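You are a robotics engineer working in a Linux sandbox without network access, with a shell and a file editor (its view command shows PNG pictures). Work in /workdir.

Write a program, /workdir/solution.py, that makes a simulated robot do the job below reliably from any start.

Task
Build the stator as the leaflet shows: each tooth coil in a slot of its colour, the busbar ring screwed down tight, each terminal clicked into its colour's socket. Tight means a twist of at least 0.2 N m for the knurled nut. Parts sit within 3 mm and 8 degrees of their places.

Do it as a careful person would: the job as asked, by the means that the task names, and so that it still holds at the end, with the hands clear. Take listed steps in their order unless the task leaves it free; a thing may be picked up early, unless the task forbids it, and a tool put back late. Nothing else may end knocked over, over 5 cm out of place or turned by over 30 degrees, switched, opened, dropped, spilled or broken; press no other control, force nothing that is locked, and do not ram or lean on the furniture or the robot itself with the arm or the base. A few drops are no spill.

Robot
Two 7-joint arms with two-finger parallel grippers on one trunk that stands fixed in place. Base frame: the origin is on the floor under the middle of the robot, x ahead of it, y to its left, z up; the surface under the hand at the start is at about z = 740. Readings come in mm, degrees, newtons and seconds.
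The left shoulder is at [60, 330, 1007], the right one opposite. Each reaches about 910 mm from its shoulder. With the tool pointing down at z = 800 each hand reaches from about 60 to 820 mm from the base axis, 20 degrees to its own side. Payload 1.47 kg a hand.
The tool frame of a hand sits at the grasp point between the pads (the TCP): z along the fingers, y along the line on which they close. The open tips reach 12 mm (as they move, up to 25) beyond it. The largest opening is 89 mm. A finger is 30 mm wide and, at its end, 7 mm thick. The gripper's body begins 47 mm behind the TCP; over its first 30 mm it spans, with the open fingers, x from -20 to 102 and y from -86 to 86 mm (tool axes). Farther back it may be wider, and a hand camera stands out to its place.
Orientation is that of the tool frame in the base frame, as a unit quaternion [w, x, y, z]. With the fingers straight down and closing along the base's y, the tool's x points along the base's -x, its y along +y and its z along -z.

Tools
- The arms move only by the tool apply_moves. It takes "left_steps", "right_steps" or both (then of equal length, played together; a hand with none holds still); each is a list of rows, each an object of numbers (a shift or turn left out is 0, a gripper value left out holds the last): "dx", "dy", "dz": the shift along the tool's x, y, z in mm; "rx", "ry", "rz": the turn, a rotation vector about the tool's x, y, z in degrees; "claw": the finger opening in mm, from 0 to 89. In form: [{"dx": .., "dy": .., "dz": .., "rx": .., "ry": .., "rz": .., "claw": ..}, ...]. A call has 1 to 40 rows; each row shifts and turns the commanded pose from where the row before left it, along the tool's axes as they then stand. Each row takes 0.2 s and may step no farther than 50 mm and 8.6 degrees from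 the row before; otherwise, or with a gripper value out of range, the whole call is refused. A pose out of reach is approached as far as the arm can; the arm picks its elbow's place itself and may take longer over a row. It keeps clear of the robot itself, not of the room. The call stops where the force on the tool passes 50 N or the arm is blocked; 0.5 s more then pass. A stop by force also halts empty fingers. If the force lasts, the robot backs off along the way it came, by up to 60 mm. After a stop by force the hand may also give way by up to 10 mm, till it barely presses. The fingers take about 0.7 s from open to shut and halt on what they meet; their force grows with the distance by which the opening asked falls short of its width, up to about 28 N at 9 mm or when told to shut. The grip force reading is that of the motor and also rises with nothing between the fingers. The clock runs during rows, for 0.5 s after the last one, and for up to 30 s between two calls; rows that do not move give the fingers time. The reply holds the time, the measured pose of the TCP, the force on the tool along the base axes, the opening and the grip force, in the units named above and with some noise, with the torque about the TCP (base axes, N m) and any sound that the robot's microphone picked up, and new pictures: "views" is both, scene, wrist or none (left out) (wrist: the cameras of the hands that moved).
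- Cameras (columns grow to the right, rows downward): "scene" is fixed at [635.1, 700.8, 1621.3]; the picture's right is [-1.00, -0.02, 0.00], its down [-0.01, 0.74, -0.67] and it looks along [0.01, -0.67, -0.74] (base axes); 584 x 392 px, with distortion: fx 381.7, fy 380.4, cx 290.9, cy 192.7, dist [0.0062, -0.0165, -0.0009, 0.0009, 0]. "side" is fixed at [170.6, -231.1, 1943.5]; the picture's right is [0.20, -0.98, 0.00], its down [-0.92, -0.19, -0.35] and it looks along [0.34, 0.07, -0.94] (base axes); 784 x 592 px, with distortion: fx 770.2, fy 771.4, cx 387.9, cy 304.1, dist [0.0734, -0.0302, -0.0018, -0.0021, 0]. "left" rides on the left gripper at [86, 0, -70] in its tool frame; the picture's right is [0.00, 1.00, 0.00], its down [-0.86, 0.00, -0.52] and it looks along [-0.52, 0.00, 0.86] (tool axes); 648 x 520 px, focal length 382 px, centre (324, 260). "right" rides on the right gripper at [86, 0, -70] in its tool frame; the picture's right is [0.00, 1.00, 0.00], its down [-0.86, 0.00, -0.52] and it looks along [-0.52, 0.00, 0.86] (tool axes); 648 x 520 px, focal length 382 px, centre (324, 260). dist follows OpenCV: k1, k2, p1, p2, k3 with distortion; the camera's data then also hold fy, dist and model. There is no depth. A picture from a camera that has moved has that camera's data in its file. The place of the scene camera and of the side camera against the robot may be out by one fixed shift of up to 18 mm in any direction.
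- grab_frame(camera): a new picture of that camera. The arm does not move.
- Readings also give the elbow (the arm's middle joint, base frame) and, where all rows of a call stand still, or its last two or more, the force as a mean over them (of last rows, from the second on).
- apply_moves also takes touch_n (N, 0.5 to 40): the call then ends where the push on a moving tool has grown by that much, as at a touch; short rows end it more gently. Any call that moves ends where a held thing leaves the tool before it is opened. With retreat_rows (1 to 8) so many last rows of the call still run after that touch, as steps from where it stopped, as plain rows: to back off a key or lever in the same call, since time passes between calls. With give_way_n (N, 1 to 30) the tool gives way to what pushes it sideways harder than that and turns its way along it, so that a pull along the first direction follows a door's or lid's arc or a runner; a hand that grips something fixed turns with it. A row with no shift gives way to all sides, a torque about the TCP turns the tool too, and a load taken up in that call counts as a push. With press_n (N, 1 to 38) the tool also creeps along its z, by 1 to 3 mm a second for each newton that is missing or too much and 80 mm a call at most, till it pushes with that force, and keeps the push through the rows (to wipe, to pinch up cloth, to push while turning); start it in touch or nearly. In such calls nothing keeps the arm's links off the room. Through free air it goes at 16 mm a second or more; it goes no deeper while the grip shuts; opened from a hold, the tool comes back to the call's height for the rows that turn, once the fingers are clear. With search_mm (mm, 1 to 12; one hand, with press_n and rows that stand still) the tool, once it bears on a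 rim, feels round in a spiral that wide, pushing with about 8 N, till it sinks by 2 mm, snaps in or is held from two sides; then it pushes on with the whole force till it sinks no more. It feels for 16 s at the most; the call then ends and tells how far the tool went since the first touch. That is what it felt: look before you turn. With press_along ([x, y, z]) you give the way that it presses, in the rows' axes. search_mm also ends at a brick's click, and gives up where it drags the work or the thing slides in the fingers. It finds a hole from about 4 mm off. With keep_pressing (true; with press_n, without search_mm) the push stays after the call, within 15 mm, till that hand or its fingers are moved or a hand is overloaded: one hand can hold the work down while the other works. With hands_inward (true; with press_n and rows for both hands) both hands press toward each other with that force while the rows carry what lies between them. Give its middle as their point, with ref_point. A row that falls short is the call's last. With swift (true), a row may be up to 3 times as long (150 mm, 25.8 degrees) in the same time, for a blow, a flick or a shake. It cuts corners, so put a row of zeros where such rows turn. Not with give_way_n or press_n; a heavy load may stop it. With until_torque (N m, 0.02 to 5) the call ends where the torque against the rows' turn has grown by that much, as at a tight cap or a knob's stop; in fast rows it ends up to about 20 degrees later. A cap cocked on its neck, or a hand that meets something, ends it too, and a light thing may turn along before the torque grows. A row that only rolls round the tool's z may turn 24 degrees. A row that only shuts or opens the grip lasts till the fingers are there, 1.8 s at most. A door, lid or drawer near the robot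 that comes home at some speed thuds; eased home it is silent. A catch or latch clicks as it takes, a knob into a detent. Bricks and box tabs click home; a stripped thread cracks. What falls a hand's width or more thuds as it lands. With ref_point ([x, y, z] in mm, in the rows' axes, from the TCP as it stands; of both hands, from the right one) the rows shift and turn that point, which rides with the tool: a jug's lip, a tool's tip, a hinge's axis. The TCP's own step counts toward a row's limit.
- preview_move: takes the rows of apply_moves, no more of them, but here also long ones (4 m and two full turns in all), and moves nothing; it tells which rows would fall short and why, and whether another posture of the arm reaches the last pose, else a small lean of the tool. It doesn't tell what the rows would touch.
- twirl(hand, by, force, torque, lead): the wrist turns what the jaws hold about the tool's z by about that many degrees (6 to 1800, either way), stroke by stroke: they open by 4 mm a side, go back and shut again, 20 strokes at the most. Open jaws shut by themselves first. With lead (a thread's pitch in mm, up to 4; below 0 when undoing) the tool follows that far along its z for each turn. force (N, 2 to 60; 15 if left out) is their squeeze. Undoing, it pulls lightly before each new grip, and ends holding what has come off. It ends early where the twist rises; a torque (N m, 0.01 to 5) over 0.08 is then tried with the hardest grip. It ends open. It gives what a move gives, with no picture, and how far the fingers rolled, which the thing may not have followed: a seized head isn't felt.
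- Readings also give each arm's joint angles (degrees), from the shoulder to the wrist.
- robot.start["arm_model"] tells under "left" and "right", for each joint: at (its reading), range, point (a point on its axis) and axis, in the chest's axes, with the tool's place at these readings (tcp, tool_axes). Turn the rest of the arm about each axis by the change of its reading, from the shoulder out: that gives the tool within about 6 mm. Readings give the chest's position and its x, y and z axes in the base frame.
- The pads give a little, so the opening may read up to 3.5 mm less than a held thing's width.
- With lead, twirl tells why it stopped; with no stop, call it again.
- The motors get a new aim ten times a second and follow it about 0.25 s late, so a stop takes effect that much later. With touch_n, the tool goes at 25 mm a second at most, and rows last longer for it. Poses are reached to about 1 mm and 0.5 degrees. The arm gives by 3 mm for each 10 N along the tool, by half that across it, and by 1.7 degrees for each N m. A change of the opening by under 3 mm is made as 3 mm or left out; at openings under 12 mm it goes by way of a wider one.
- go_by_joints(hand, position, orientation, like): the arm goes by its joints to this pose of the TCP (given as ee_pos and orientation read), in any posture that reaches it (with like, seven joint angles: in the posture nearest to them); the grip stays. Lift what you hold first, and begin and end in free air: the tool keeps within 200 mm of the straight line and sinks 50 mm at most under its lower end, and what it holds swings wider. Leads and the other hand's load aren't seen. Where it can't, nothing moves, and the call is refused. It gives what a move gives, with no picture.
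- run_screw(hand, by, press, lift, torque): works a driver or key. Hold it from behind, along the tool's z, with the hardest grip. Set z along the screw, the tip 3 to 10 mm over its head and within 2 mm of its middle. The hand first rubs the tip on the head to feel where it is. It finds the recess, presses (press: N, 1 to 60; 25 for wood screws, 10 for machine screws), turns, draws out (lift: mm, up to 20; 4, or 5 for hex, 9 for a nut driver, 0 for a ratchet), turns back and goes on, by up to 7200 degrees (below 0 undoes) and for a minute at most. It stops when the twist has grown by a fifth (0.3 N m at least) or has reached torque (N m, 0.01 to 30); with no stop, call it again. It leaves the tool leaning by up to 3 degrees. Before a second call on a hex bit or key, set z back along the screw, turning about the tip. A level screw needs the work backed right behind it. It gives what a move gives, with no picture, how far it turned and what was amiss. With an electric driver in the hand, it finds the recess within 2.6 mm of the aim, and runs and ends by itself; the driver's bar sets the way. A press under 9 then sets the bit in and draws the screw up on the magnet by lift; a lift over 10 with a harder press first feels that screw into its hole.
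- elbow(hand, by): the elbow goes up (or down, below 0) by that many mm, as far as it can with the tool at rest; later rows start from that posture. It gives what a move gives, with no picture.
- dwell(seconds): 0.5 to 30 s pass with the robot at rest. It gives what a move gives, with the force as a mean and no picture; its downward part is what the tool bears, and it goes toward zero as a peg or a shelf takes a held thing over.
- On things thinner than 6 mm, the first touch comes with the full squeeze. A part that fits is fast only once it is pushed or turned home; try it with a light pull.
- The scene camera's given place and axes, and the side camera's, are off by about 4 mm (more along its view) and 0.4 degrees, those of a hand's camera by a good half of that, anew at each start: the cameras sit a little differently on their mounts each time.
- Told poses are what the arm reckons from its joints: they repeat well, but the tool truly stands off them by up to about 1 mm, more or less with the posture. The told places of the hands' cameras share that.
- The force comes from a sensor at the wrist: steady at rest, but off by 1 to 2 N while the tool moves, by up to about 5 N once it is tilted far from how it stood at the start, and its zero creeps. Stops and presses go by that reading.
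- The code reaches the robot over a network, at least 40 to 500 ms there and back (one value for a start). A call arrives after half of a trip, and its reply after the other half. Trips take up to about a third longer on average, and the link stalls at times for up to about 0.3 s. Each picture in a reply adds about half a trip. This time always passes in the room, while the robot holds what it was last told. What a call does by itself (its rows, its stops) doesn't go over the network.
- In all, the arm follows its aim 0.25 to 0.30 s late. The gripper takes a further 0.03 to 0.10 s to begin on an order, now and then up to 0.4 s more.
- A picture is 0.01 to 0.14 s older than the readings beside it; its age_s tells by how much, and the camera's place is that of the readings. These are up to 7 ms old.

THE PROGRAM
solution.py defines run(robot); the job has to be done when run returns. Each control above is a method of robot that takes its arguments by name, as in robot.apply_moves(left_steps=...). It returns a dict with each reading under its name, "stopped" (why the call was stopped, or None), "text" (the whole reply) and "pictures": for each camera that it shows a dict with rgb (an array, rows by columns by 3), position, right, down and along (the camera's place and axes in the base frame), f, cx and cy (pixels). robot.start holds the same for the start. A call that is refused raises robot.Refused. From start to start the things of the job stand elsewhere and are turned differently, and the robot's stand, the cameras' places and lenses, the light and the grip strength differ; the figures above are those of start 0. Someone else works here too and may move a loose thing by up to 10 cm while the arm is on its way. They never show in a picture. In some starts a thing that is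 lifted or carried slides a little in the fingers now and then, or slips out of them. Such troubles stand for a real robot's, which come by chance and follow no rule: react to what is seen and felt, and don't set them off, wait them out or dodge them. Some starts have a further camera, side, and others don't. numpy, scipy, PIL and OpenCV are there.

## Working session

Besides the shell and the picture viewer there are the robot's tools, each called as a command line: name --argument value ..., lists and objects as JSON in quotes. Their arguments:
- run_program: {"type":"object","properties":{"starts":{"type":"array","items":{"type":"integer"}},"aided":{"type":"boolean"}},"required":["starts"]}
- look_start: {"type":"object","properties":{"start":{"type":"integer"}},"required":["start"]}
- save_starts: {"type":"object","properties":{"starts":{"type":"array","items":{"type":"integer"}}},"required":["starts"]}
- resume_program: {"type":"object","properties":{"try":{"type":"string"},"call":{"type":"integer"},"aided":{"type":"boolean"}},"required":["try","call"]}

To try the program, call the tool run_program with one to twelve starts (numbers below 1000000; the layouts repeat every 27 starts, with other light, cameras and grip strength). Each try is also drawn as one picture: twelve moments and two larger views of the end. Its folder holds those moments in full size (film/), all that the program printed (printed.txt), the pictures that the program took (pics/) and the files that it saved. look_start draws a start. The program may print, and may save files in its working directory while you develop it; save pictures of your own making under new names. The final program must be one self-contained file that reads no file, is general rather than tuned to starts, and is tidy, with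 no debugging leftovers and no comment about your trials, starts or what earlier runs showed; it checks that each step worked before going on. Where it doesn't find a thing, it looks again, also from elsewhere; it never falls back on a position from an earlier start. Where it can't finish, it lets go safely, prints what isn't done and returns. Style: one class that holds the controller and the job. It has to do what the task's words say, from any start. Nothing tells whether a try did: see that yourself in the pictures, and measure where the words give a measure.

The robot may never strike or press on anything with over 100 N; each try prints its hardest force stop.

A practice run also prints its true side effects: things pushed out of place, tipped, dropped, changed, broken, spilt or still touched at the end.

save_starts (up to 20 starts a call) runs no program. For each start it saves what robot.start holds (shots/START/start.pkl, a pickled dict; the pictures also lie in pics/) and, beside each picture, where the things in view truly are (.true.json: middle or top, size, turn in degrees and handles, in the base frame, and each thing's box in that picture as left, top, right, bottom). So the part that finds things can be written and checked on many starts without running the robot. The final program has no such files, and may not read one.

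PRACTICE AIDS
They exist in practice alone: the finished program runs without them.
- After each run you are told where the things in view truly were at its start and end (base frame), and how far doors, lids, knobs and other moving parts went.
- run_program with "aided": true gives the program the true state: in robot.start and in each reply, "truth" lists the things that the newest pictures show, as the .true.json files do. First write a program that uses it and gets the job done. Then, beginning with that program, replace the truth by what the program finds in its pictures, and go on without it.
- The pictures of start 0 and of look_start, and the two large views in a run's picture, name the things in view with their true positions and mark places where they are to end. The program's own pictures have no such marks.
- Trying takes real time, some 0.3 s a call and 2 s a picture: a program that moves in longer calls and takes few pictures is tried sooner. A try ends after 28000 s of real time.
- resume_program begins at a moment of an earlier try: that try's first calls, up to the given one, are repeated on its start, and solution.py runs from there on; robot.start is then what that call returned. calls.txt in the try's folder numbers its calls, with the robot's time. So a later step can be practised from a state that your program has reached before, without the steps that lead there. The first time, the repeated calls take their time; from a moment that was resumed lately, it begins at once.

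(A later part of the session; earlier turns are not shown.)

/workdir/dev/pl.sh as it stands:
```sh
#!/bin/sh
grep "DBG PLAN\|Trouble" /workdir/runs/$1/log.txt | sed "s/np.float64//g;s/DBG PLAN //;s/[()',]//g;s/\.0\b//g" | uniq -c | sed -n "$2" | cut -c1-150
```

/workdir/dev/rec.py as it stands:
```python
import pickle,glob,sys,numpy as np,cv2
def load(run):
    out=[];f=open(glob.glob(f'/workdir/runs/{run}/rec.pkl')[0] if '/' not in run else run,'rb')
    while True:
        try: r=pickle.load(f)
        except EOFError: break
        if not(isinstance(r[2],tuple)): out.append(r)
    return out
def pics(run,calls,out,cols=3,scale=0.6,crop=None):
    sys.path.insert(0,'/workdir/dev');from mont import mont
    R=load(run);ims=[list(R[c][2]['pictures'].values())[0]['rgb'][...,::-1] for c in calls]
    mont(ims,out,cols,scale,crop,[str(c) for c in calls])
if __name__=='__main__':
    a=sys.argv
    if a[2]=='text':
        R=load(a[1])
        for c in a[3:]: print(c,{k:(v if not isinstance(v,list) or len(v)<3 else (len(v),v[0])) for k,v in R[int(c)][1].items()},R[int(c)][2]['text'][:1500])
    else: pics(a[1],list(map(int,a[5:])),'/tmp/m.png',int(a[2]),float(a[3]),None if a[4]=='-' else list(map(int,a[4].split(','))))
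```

```bash
cd /workdir; dev/pl.sh 019_start44 1,12p; grep "drag_part" runs/019_start44/log.txt | grep -v "search\|approach" | cut -c1-130 | head
```

```text
      1 terminal blue terminal blue [690 2 759] left 55 2.8 s 0.9 fit missing {} n 3 cpu 0
      1 PRINT Trouble: the chosen grip does not reach the terminal
      1 terminal blue terminal blue [694 -0 749] left -35 0 s 0.91 drag [-0 75 0] missing {} n 3 cpu 0.7
      1 terminal blue terminal blue [694 -3 749] left 35 0 s 0.86 drag [0 75 0] missing {} n 3 cpu 0.8
      1 terminal blue terminal blue [714 -2 749] left 55 2.7 s 0.92 fit missing {} n 3 cpu 0
      1 terminal yellow terminal yellow [618 234 749] left 55 2 s 0.9 fit missing {} n 2 cpu 0.1
      1 terminal red terminal red [661 388 749] left 0 2.6 s 0.83 to [578 286] missing {} n 1 cpu 0.5
      1 terminal red terminal red [570 300 749] left 55 1.8 s 1 fit missing {} n 1 cpu 0
22 t=1041 L drag_part>look_again>look_again>snap n=1 p=[694.6, 2.1, 865.8] F=[0.5, 0.2, 0.3] w=88.8  
23 t=1043 L drag_part>line n=4 p=[693.4, 0.9, 866.1] F=[1.8, -0.6, -0.2] w=0.0  
24 t=1044 L drag_part>line n=3 p=[693.9, 1.2, 797.5] F=[1.9, -0.3, 0.2] w=0.0  
25 t=1045 L drag_part>lower>line n=3 p=[694.0, 1.3, 784.6] F=[1.8, -0.7, 0.0] w=0.0  
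26 t=1046 L drag_part>lower>line n=4 p=[693.6, 1.5, 784.2] F=[1.8, -1.1, 0.5] w=0.0 STOP  the force on the tool changed by  
27 t=1047 L drag_part>rise>line n=1 p=[694.8, 1.5, 784.1] F=[1.6, -0.5, 3.4] w=0.0  
28 t=1048 L drag_part>line n=15 p=[693.3, 13.9, 783.9] F=[1.2, -0.4, 0.7] w=0.0 STOP  the force on the tool passed its  
29 t=1050 L drag_part>rise>line n=5 p=[694.5, 14.6, 799.4] F=[1.8, -0.6, -0.1] w=0.0  
36 t=1062 L drag_part>look_again>look_again>snap n=1 p=[694.5, -0.1, 865.9] F=[1.8, -0.7, -0.2] w=88.8  
37 t=1063 L drag_part>line n=1 p=[695.7, -0.0, 865.3] F=[1.9, -0.6, -0.3] w=0.0  
```

```bash
cd /workdir; grep "drag_part" runs/019_start44/log.txt | grep -v "search\|approach" | cut -c1-130 | tail -7; python3 - <<'E'
import sys;sys.path.insert(0,'dev')
from rec import load
R=load('019_start44');print(R[28][2]['text'][:900]);
for i in (22,33,36,47): print(i,[ (t['centre'],t['yaw'],t['tilt']) for t in R[i][2]['truth'] if t['name']=='blue terminal'],list(R[i][2]['pictures']))
E
python3 dev/rec.py 019_start44 2 0.7 - 22 36
```

```text
37 t=1063 L drag_part>line n=1 p=[695.7, -0.0, 865.3] F=[1.9, -0.6, -0.3] w=0.0  
38 t=1064 L drag_part>line n=3 p=[694.8, 0.9, 796.4] F=[1.7, -0.5, -0.6] w=0.0  
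39 t=1066 L drag_part>lower>line n=3 p=[695.7, 0.7, 784.7] F=[1.9, -0.5, -0.2] w=0.0  
40 t=1067 L drag_part>lower>line n=4 p=[695.9, 0.7, 784.2] F=[1.7, -0.6, 0.2] w=0.0 STOP  the force on the tool changed by  
41 t=1067 L drag_part>rise>line n=1 p=[696.8, 0.7, 783.8] F=[1.5, -0.3, 3.6] w=0.0  
42 t=1071 L drag_part>line n=16 p=[695.5, 75.5, 781.8] F=[1.9, -0.6, -0.2] w=0.0  
43 t=1073 L drag_part>rise>line n=5 p=[695.2, 76.6, 796.9] F=[1.8, -0.5, -0.2] w=0.0  
time: 1048.5
left_ee_pos: [693.3, 13.9, 783.9]
left_orientation: [0.193, 0.732, 0.612, -0.229]
left_force: [1.2, -0.4, 0.7]
left_torque: [0.11, 0.14, -0.14]
left_grip_width: 0.0
left_grip_force: 0.0
left_joint angles: [11.8, 59.2, 9.5, 63.7, 31.9, 57.6, 78.7]
left_elbow: [331.0, 264.9, 1113.0]
right_ee_pos: [380.0, -559.8, 1086.7]
right_orientation: [0.001, 0.954, -0.3, 0.0]
right_force: [0.2, -0.2, -1.0]
right_torque: [0.03, 0.05, 0.01]
right_grip_width: 88.8
right_grip_force: 0.0
right_joint angles: [-34.6, -16.3, -0.9, 114.0, -0.3, 82.3, -0.5]
right_elbow: [33.8, -312.9, 1303.1]
left joints allow a turn about the tool's z of: [280.0, -100.0]
chest position: [0.0, 0.1, 1006.8]
chest axes: [[1.0, 0.0, 0.0001], [0.0, 1.0, 0.0001], [-0.0001, -0.0001, 1.0]]
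stops so far: 1, the hardest at 50 N
stopped in row 5 (left hand): the force on the tool passed its limit at 50 N (the readings are fr
22 [([695.0, 0.0, 747.0], -90.0, 90)] ['left']
33 [([696.0, -2.0, 747.0], -1.0, 90)] ['left']
36 [([696.0, -2.0, 747.0], -1.0, 90)] ['left']
47 [([715.0, -2.0, 748.0], 2.0, 90)] []
```

View /tmp/m.png

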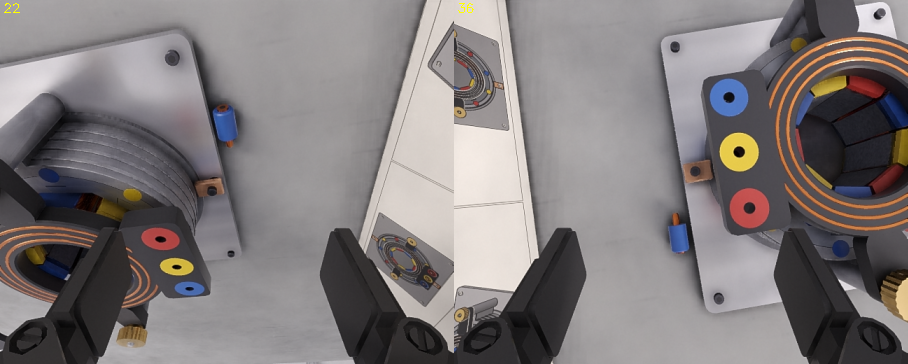

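```bash
cd /workdir && wc -l src/*.py && cat src/00_head.py src/10_arm.py src/20_move.py
```

```text
  140 src/00_head.py
  165 src/10_arm.py
  131 src/20_move.py
  281 src/30_see.py
  176 src/40_find.py
  217 src/50_plan.py
  339 src/60_job.py
 1449 total
"""Builds the stator: nine tooth coils, the busbar ring with its two nuts, three terminals.

Lengths are in mm and angles in degrees; a pose is a 4 x 4 matrix in the robot's base frame.
The parts are found in the pictures of the two hand cameras by drawing their known shapes over
the coloured areas. A part goes to its place in one grip where an arm can do that, and by way of
a free spot on the table where none can.
"""
import itertools
from collections import Counter
from functools import cmp_to_key
from types import SimpleNamespace as Record

import cv2
import numpy as np
from scipy.optimize import least_squares
from scipy.spatial.transform import Rotation


def shift(x=0.0, y=0.0, z=0.0):
    pose = np.eye(4)
    pose[:3, 3] = x, y, z
    return pose


def turn(x=0.0, y=0.0, z=0.0):
    """The turn by this rotation vector."""
    pose = np.eye(4)
    pose[:3, :3] = cv2.Rodrigues(np.radians([x, y, z], dtype=float))[0]
    return pose


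def tool(point, yaw, pitch=0.0):
    """A hand pose: fingers down, the camera on the side of yaw, the tips swung that way by pitch."""
    return shift(*point) @ turn(z=yaw) @ turn(x=180) @ turn(y=pitch)


def apply(pose, points):
    return np.asarray(points, float) @ pose[:3, :3].T + pose[:3, 3]


def heading(vector):
    return np.degrees(np.arctan2(vector[1], vector[0]))


def pitch_of(pose):
    return np.degrees(np.arcsin(pose[2, 0]))


def angle_between(first, second):
    return np.degrees(Rotation.from_matrix(first[:3, :3].T @ second[:3, :3]).magnitude())


def circle(radius, x=0.0, y=0.0, corners=24):
    angles = np.arange(corners) * 2 * np.pi / corners
    return np.c_[x + radius * np.cos(angles), y + radius * np.sin(angles)]


def spiral(step):
    """The points of a honeycomb, from its middle outward."""
    return np.vstack([(0, 0), circle(step, corners=6), circle(step * 1.73, corners=12)[1::2],
                      circle(step * 2, corners=6)])


def sort_of(thing):
    return thing.kind, thing.colour


def prism(outline, bottom, top, layer=None, strength=1.0):
    """A convex piece of a shape; layer is the index of its tint, None where it has no colour."""
    corners = np.array([(x, y, z) for z in (bottom, top) for x, y in outline], float)
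    ink = tuple(255 * strength * (layer == index) for index in range(3))
    return Record(corners=corners, low=corners.min(0), high=corners.max(0), ink=ink)


def wedge(*edges):
    """An outline that is symmetric about the x axis, from pairs of x and half width."""
    return [(x, side * half) for x, half in edges for side in (1, -1)]


HANDS = ("left", "right")
COLOURS = ("red", "yellow", "blue")
# Hue from, hue to, usual saturation.
TINTS = {"red": (-25, 10, 0.6), "yellow": (32, 70, 0.6), "blue": (195, 250, 0.55),
         "copper": (10, 31, 0.6), "brass": (27, 65, 0.38)}
BODY_TINTS = ("red", "brass", "blue")   # brass takes in yellow

# The parts in their own frames. A coil's x points to its dovetail, the ring's y to its sockets,
# a terminal's z to its pin. The rests are the ways in which a part lies still on the table.
SOCKET_SPACING, SOCKET_OFFSET, RING_HEIGHT = 32.0, 72.0, 12.0
COIL_HEIGHT, NUT_HEIGHT, TERMINAL_BODY, TERMINAL_LENGTH = 62.0, 14.0, 23.5, 33.5
SHAPES = {
    "coil": Record(
        middle=(0, 0, 31), radius=19, reach=36,
        pieces=[prism(wedge((-12, 10), (-2, 13), (12, 13)), 58, COIL_HEIGHT, 0),
                prism(wedge((-12, 10), (-9.7, 10.3)), 5.5, 54),
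                prism(wedge((-9.7, 10.5), (-8.4, 10.5)), 0, 58, 0),
                prism(wedge((-8.4, 10), (-2, 12.3), (10.5, 12.3)), 3, 56.5, 1),
                prism(wedge((10.5, 13), (12, 13)), 0, 58, 0),
                prism(wedge((12, 3.7), (16.5, 5.3)), 0, 48, 0, 0.3),
                prism(wedge((16.5, 5.3), (17.8, 5.8)), 0, 48)],
        rests=[np.eye(4), shift(z=13) @ turn(x=90), shift(z=13) @ turn(x=-90),
               shift(z=12) @ turn(y=-90), shift(z=17.8) @ turn(y=90)]),
    "ring": Record(
        middle=(0, 20, 6), radius=112, reach=112,
        pieces=[piece for index in range(3) for x in [(index - 1) * SOCKET_SPACING] for piece in (
            prism(circle(11.25, x, SOCKET_OFFSET), RING_HEIGHT - 0.1, RING_HEIGHT, index),
            prism(circle(3, x, SOCKET_OFFSET), RING_HEIGHT, RING_HEIGHT + 0.1))],
        rests=[np.eye(4)]),
    "nut": Record(
        middle=(0, 0, 7), radius=13, reach=15,
        pieces=[prism(circle(12.8), 0, NUT_HEIGHT, 0)],
        rests=[np.eye(4), shift(z=12.8) @ turn(y=90)]),
    "terminal": Record(
        middle=(0, 0, 16), radius=18, reach=18,
        pieces=[prism(circle(3.5), 0, 1.3, 1), prism(circle(7.5), 1.3, TERMINAL_BODY, 0),
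                prism(circle(2.7), TERMINAL_BODY, TERMINAL_LENGTH - 0.5, 1)],
        rests=[shift(z=7.5) @ turn(y=90), np.eye(4)]),
}

# The housing, whose frame lies on the table under the middle of its bore.
DOT_RADIUS, RIM_TOP = 70.3, 62.3
DOTS = np.c_[circle(DOT_RADIUS, corners=9), np.full(9, RIM_TOP)]
SLOT_RADIUS, BORE_FLOOR, PLATE_TOP = 43.0, 14.0, 10.0
STUDS, POST_TOP, STUD_TOP = ((0.0, 90.0), (0.0, -100.0)), 76.0, 104.0
RING_SEAT = shift(z=POST_TOP) @ turn(z=-90)
RING_TOP = POST_TOP + RING_HEIGHT
THREAD_START, THREAD_PITCH = RING_TOP + 7.0, 1.0
NUT_TORQUE, CLICK_FORCE = 0.3, 21.0

NOMINAL_TABLE = 740.0
CARRY_HEIGHT = 126.0    # over the table; nothing but the leaflet is taller
WIDE_OPEN = 89.0
DRAG_DEPTH = 3.0        # past the first touch; the arm's give makes that a push of about 4 N
SURE_MATCH = 0.62       # a part is fitted only where its drawing matches the picture this well
ARM_REACH = 641.0       # from the shoulder to the wrist, with the elbow still a little bent


class StatorBuilder:
    """The controller of both arms, and the job."""

    def __init__(self, robot):
        self.robot, self.reply = robot, robot.start
        self.troubles = (RuntimeError, robot.Refused)
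        self.arms = {hand: self.read_arm(hand) for hand in HANDS}
        self.table = NOMINAL_TABLE
        self.housing = None
        self.slot_colours = []
        self.furniture = []     # outlines of the leaflet and the terminal holder
        self.parts = []         # the loose parts, as last seen
        self.places = []        # where each part belongs, in the leaflet's order
        self.failures = []      # the tool poses of grips that came to nothing
        self.sounds = ""        # what the microphone has picked up lately

    # ------------------------------------------------------------------ the arms' geometry

    def read_arm(self, hand):
        start = self.robot.start
        model, picture = start["arm_model"][hand], start["pictures"][hand]
        chest, tcp, camera = shift(*start["chest position"]), shift(*model["tcp"]), np.eye(4)
        for pose, axes in ((chest, start["chest axes"]), (tcp, model["tool_axes"]),
                           (camera, [picture["right"], picture["down"], picture["along"]])):
            pose[:3, :3] = Rotation.from_matrix(np.array(axes).T).as_matrix()
        axes = np.array(model["axis"]) @ chest[:3, :3].T
        points, aim = apply(chest, model["point"]), self.measured(hand)
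        unmount = np.eye(4)
        unmount[:3, :3] = camera[:3, :3].T @ (chest @ tcp)[:3, :3]
        return Record(at=np.array(model["at"]), limits=np.array(model["range"]), points=points,
                      axes=axes / np.linalg.norm(axes, axis=1)[:, None], tcp=chest @ tcp,
                      shoulder=points[0], side=np.sign(points[0, 1]), aim=aim, unmount=unmount,
                      lens=shift(*camera[:3, :3].T @ (picture["position"] - aim[:3, 3])),
                      housing=None, load=None, parked=False)

    def forward(self, hand, joints):
        """For rows of joint angles: the tool's poses, and a point on each joint's axis and that axis."""
        arm = self.arms[hand]
        poses, points, axes = np.tile(np.eye(4), (len(joints), 1, 1)), [], []
        for point, axis, change in zip(arm.points, arm.axes, np.radians(joints - arm.at).T):
            points.append(poses[:, :3, :3] @ point + poses[:, :3, 3])
            axes.append(poses[:, :3, :3] @ axis)
            step = np.tile(np.eye(4), (len(joints), 1, 1))
            step[:, :3, :3] = Rotation.from_rotvec(change[:, None] * axis).as_matrix()
            step[:, :3, 3] = point - step[:, :3, :3] @ point
            poses = poses @ step
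        return poses @ arm.tcp, np.stack(points, 1), np.stack(axes, 1)

    def inverse(self, hand, poses, like=None):
        """Elbow-up joint angles for these poses, and a cost for each: infinite where out of reach."""
        arm = self.arms[hand]
        if like is None:
            wrists = poses[:, :3, 3] - 247 * poses[:, :3, 2] - arm.shoulder
            joints = np.tile([0.0, 15, 0, 100, 0, 65, 0], (len(poses), 1))
            joints[:, 0] = heading(wrists.T) * arm.axes[0, 2]
            now, _, axes = self.forward(hand, joints)
            offsets = Rotation.from_matrix(now[:, :3, :3].transpose(0, 2, 1) @ poses[:, :3, :3]).as_quat()
            sense = np.sign(axes[0, 6] @ now[0, :3, 2])
            joints[:, 6] = sense * np.degrees(2 * np.arctan2(offsets[:, 2], offsets[:, 3]))
        else:
            joints = np.array(like, float)
            joints[:, 2] = 0
        moving = [0, 1, 3, 4, 5, 6]
        for _ in range(16):
            now, points, axes = self.forward(hand, joints)
            spin = Rotation.from_matrix(poses[:, :3, :3] @ now[:, :3, :3].transpose(0, 2, 1)).as_rotvec()
            error = np.c_[poses[:, :3, 3] - now[:, :3, 3], 200 * spin]
            slopes = np.concatenate([np.cross(axes, now[:, None, :3, 3] - points), 200 * axes], 2)[:, moving]
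            step = np.degrees(np.linalg.solve(slopes @ slopes.transpose(0, 2, 1) + 30 * np.eye(6),
                                              slopes @ error[..., None])[..., 0])
            joints[:, moving] += step * np.minimum(1, 20 / (np.abs(step).max(1, keepdims=True) + 1e-9))
        if like is None:
            joints[:, 6] = (joints[:, 6] + 180) % 360 - 180
        spare = np.minimum(joints - arm.limits[:, 0], arm.limits[:, 1] - joints).min(1)
        slack = ARM_REACH - np.linalg.norm(points[:, 5] - arm.shoulder, axis=1)
        reached = ((np.linalg.norm(error, axis=1) < 0.5) & (spare > 6) & (slack > 0) & (joints[:, 5] > 12)
                   & (joints[:, 1] > -60) & (np.abs(joints[:, 4]) < 110) & (points[:, 5:, 0].min(1) > 200))
        cost = (np.maximum(0, 1 - spare / 25) + np.maximum(0, 1 - slack / 20)
                + np.maximum(0, 1 - joints[:, 5] / 35) + np.abs(joints[:, 6]) / 400)
        return joints, np.where(reached, cost, np.inf)

    @staticmethod
    def fingertip(opening):
        """How far the fingertips reach past the tool's grasp point."""
        return np.sqrt(55.0 ** 2 - (opening / 2 - 8.93) ** 2) - 30.04

    def finger_points(self, *openings):
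        """Points on the fingers' edges in the tool's frame, at each of these openings."""
        return np.array([(x, side * (opening / 2 + y), self.fingertip(opening) - back)
                         for opening in openings for side in (1, -1) for y, back, span in (
                             (0, 0, 5), (7, 0, 5), (12.5, 8, 5), (0, 9, 2), (7, 9, 2), (0, 18, 2),
                             (12.5, 18, 3), (0, 28, 2), (12.5, 28, 3))
                         for x in np.linspace(-15, 15, span)])

    def hand_balls(self, *openings):
        """Balls (x, y, z, radius) in the tool's frame that together cover the hand and its camera."""
        half = max(openings) / 2
        balls = [(0, side * y, z, radius) for side in (1, -1) for y, z, radius in (
            (half + 12, -22, 17), (half + 20, -42, 18), (34, -66, 24), (20, -110, 38))]
        balls += [(0, 0, -70, 25), (-41, 0, -90, 20), (-41, 0, -110, 20), (50, 0, -76, 20),
                  (84, 0, -72, 25), (0, 0, -160, 52), (0, 0, -205, 52), (0, 0, -250, 55)]
        fingers = self.finger_points(*openings)
        return np.vstack([np.c_[fingers, np.zeros(len(fingers))], balls])

    # ------------------------------------------------------------------ what is in the way

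    @staticmethod
    def block(pose, half_x, half_y, radius, top):
        """An obstacle that stands on the table: a rectangle round a pose, grown by a radius."""
        return [pose[0, 3], pose[1, 3], np.radians(heading(pose[:3, 0])), half_x, half_y, radius, top]

    def outline(self, part, margin=3.0):
        top = self.corners(part)[:, 2].max() + margin / 3
        if part.kind == "ring":
            return [self.block(part.pose, 0, 0, 58 + margin, top),
                    self.block(part.pose @ shift(5), 95, 0, 13 + margin, top),
                    self.block(part.pose @ shift(0, 68), 46, 18, margin, top)]
        points = self.corners(part)[:, :2].astype(np.float32)
        centre, (length, width), yaw = cv2.minAreaRect(points)
        if self.is_round(part.kind, part.pose):
            return [self.block(shift(*centre), 0, 0, length / 2 + margin, top)]
        return [self.block(shift(*centre) @ turn(z=yaw), length / 2, width / 2, margin, top)]

    def fixture(self):
        """The outlines of the housing and of what is fitted to it so far; its plate comes first."""
        housing, level = self.housing, self.table
        rows = [self.block(housing @ shift(0, -4), 104, 121, 2, level + PLATE_TOP),
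                self.block(housing, 102, 10, 3, level + 22),
                self.block(housing, 0, 0, 80, level + RIM_TOP + 1),
                self.block(housing, 0, 0, 57, level + POST_TOP)]
        for stud in STUDS:
            rows += [self.block(housing @ shift(*stud), 0, 0, 11, level + POST_TOP),
                     self.block(housing @ shift(*stud), 0, 0, 6, level + STUD_TOP + 2)]
        for place in self.places:
            if place.filled and place.kind != "coil":
                rows += self.outline(Record(kind=place.kind, pose=housing @ place.pose), 1.0)
        return rows

    def obstacles(self, without=None):
        rows = self.furniture + (self.fixture() if self.housing is not None else [])
        return rows + [row for part in self.parts if part is not without for row in self.outline(part)]

    @staticmethod
    def gaps(rows, points):
        """How far each point lies beside each obstacle (below zero: within it), and how far over it."""
        x, y, yaw, half_x, half_y, radius, top = np.array(rows, float).reshape(-1, 7).T
        east, north = points[..., :1] - x, points[..., 1:2] - y
        along = np.abs(east * np.cos(yaw) + north * np.sin(yaw)) - half_x
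        across = np.abs(north * np.cos(yaw) - east * np.sin(yaw)) - half_y
        beside = np.hypot(np.maximum(along, 0), np.maximum(across, 0)) + np.minimum(np.maximum(along, across), 0)
        return beside - radius, points[..., 2:] - top

    def clearance(self, poses, balls, rows, floor):
        """For each tool pose, the least room that these balls keep from the obstacles and a floor."""
        centres = np.einsum("nij,bj->nbi", poses[:, :3, :3], balls[:, :3]) + poses[:, None, :3, 3]
        beside, above = self.gaps(rows, centres)
        room = np.where((beside > 0) & (above > 0), np.hypot(beside, above), np.maximum(beside, above))
        return (np.minimum(room.min(2, initial=np.inf), centres[..., 2] - floor) - balls[:, 3]).min(1)

    def plate_gap(self, point):
        return self.gaps(self.fixture()[:1], point)[0][0]

    def is_open_ground(self, point):
        """Whether a point lies on the bench or the plate, off the housing and the furniture."""
        rows = self.furniture + self.fixture()[2:3]
        return (abs(point[1] - self.housing[1, 3]) < 645 and 200 < point[0] < 1000
                and self.gaps(rows, point)[0].min() > -3)

    # ------------------------------------------------------------------ moving

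    def measured(self, hand):
        pose = shift(*self.reply[hand + "_ee_pos"])
        pose[:3, :3] = Rotation.from_quat(np.roll(self.reply[hand + "_orientation"], -1)).as_matrix()
        return pose

    def opening(self, hand):
        return self.reply[hand + "_grip_width"]

    def take_reply(self, hand, reply):
        """Keeps a reply, and tells whether the call ran to its end."""
        self.reply, self.arms[hand].parked = reply, False
        self.sounds += str(reply.get("heard") or "")
        return not reply["stopped"]

    def check_load(self, hand):
        arm = self.arms[hand]
        if arm.load and (self.opening(hand) < 3 or "left the tool" in (self.reply["stopped"] or "")):
            kind, arm.load = arm.load.kind, None
            raise RuntimeError(f"the {kind} slipped out of the fingers")

    def play(self, hand, rows, **options):
        return self.take_reply(hand, self.robot.apply_moves(**{hand + "_steps": rows}, **options))

    def line(self, hand, goal, step=30.0, claw=None, touch=None):
        """Moves the tool straight to a pose. With touch, tells whether it got there without one."""
        arm = self.arms[hand]
        start, way = arm.aim, goal[:3, 3] - arm.aim[:3, 3]
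        spin = Rotation.from_matrix(start[:3, :3].T @ goal[:3, :3]).as_rotvec(degrees=True)
        count = int(min(40, max(1, np.ceil(np.linalg.norm(way) / step), np.ceil(np.linalg.norm(spin) / 7))))
        rows = [dict(zip(("dx", "dy", "dz", "rx", "ry", "rz"), map(float, np.r_[
            (start @ turn(*spin * index / count))[:3, :3].T @ way, spin] / count))) for index in range(count)]
        if claw is not None:
            rows[0]["claw"] = float(claw)
        arrived = self.play(hand, rows, **({"touch_n": touch} if touch else {}))
        if arrived:
            arm.aim = goal
        elif "on the row's line" in self.reply["stopped"]:
            share = (self.measured(hand)[:3, 3] - start[:3, 3]) @ way / (way @ way + 1e-9)
            arm.aim = shift(*way * (share - 1)) @ goal
        else:
            arm.aim = self.measured(hand)
        self.check_load(hand)
        if not arrived and not touch:
            raise RuntimeError(f"the {hand} hand was stopped on its way")
        return arrived

    def rise(self, hand, height, **options):
        return self.line(hand, shift(z=height) @ self.arms[hand].aim, **options)

    def lower(self, hand, goal, touch=4.0, step=4.0):
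        """Goes gently to a pose till something is felt; returns by how much the tool ends over it."""
        self.line(hand, goal, step=step, touch=touch)
        return self.measured(hand)[2, 3] - goal[2, 3]

    def hold_still(self, hand, row, **options):
        if not self.play(hand, [row], **options):
            self.arms[hand].aim = self.measured(hand)
        self.check_load(hand)

    def set_claw(self, hand, opening):
        self.hold_still(hand, {"claw": float(min(opening, WIDE_OPEN))})

    def carried_balls(self, hand):
        balls, load = self.hand_balls(self.opening(hand)), self.arms[hand].load
        if load:
            shape = SHAPES[load.kind]
            points = (np.array([(*point, 0) for point in circle(shape.reach, corners=12)]) if load.kind == "ring"
                      else self.corners(Record(kind=load.kind, pose=np.eye(4)))[::3])
            balls = np.vstack([balls, np.c_[apply(np.linalg.inv(load.grip), points), np.zeros(len(points))]])
        return balls

    def rise_clear(self, hand):
        """Lifts the hand, with whatever it holds, to the carrying height."""
        height = -self.clearance(self.arms[hand].aim[None], self.carried_balls(hand), [], self.table + CARRY_HEIGHT)[0]
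        if height > 1:
            self.rise(hand, height)

    def route(self, hand, start, end, depth=3):
        """Postures that lead from one to another with the hand kept at the carrying height."""
        path = np.linspace(start, end, 13)
        poses = self.forward(hand, path)[0]
        room = self.clearance(poses, self.carried_balls(hand), self.furniture, self.table + CARRY_HEIGHT)
        lack = max(0, min(room[0], room[-1], 0) - room.min())
        if depth == 0 or lack < 3 and np.abs(end - start).max() < 100:
            return [end]
        joints, cost = self.inverse(hand, (shift(z=lack + 10) @ poses[6])[None], path[6:7])
        middle = joints[0] if np.isfinite(cost[0]) else path[6] - (0, 3 + lack / 8, 0, 0, 0, 0, 0)
        return self.route(hand, start, middle, depth - 1) + self.route(hand, middle, end, depth - 1)

    def swing(self, hand, joints, depth=2):
        """Goes to a posture by the joints, in halves where the whole way is refused."""
        arm = self.arms[hand]
        pose = self.forward(hand, joints[None])[0][0]
        try:
            arrived = self.take_reply(hand, self.robot.go_by_joints(
                hand=hand, position=pose[:3, 3].tolist(), like=joints.tolist(),
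                orientation=np.roll(Rotation.from_matrix(pose[:3, :3]).as_quat(), 1).tolist()))
        except self.robot.Refused:
            if depth == 0:
                raise
            self.swing(hand, (joints + self.reply[hand + "_joint angles"]) / 2, depth - 1)
            return self.swing(hand, joints, depth - 1)
        arm.aim = pose if arrived else self.measured(hand)
        self.check_load(hand)
        if not arrived:
            raise RuntimeError(f"the {hand} arm was stopped on its way")

    def reaches(self, hand, *poses):
        return np.isfinite(self.inverse(hand, np.array(poses))[1]).all()

    def travel(self, hand, goal):
        """Brings the hand through free air to a pose at the carrying height or over it."""
        joints, cost = self.inverse(hand, goal[None])
        if np.isinf(cost[0]):
            raise RuntimeError(f"a pose is out of the {hand} arm's reach")
        self.rise_clear(hand)
        for posture in self.route(hand, np.array(self.reply[hand + "_joint angles"]), joints[0]):
            self.swing(hand, posture)

    def park(self, hand):
        arm = self.arms[hand]
        if not arm.parked:
            self.travel(hand, tool(arm.shoulder + (320, 230 * arm.side, 80), 35 * arm.side))
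            arm.parked = True

    def work_with(self, hand):
        """Takes the other arm out of the way."""
        self.park(HANDS[1 - HANDS.index(hand)])
```

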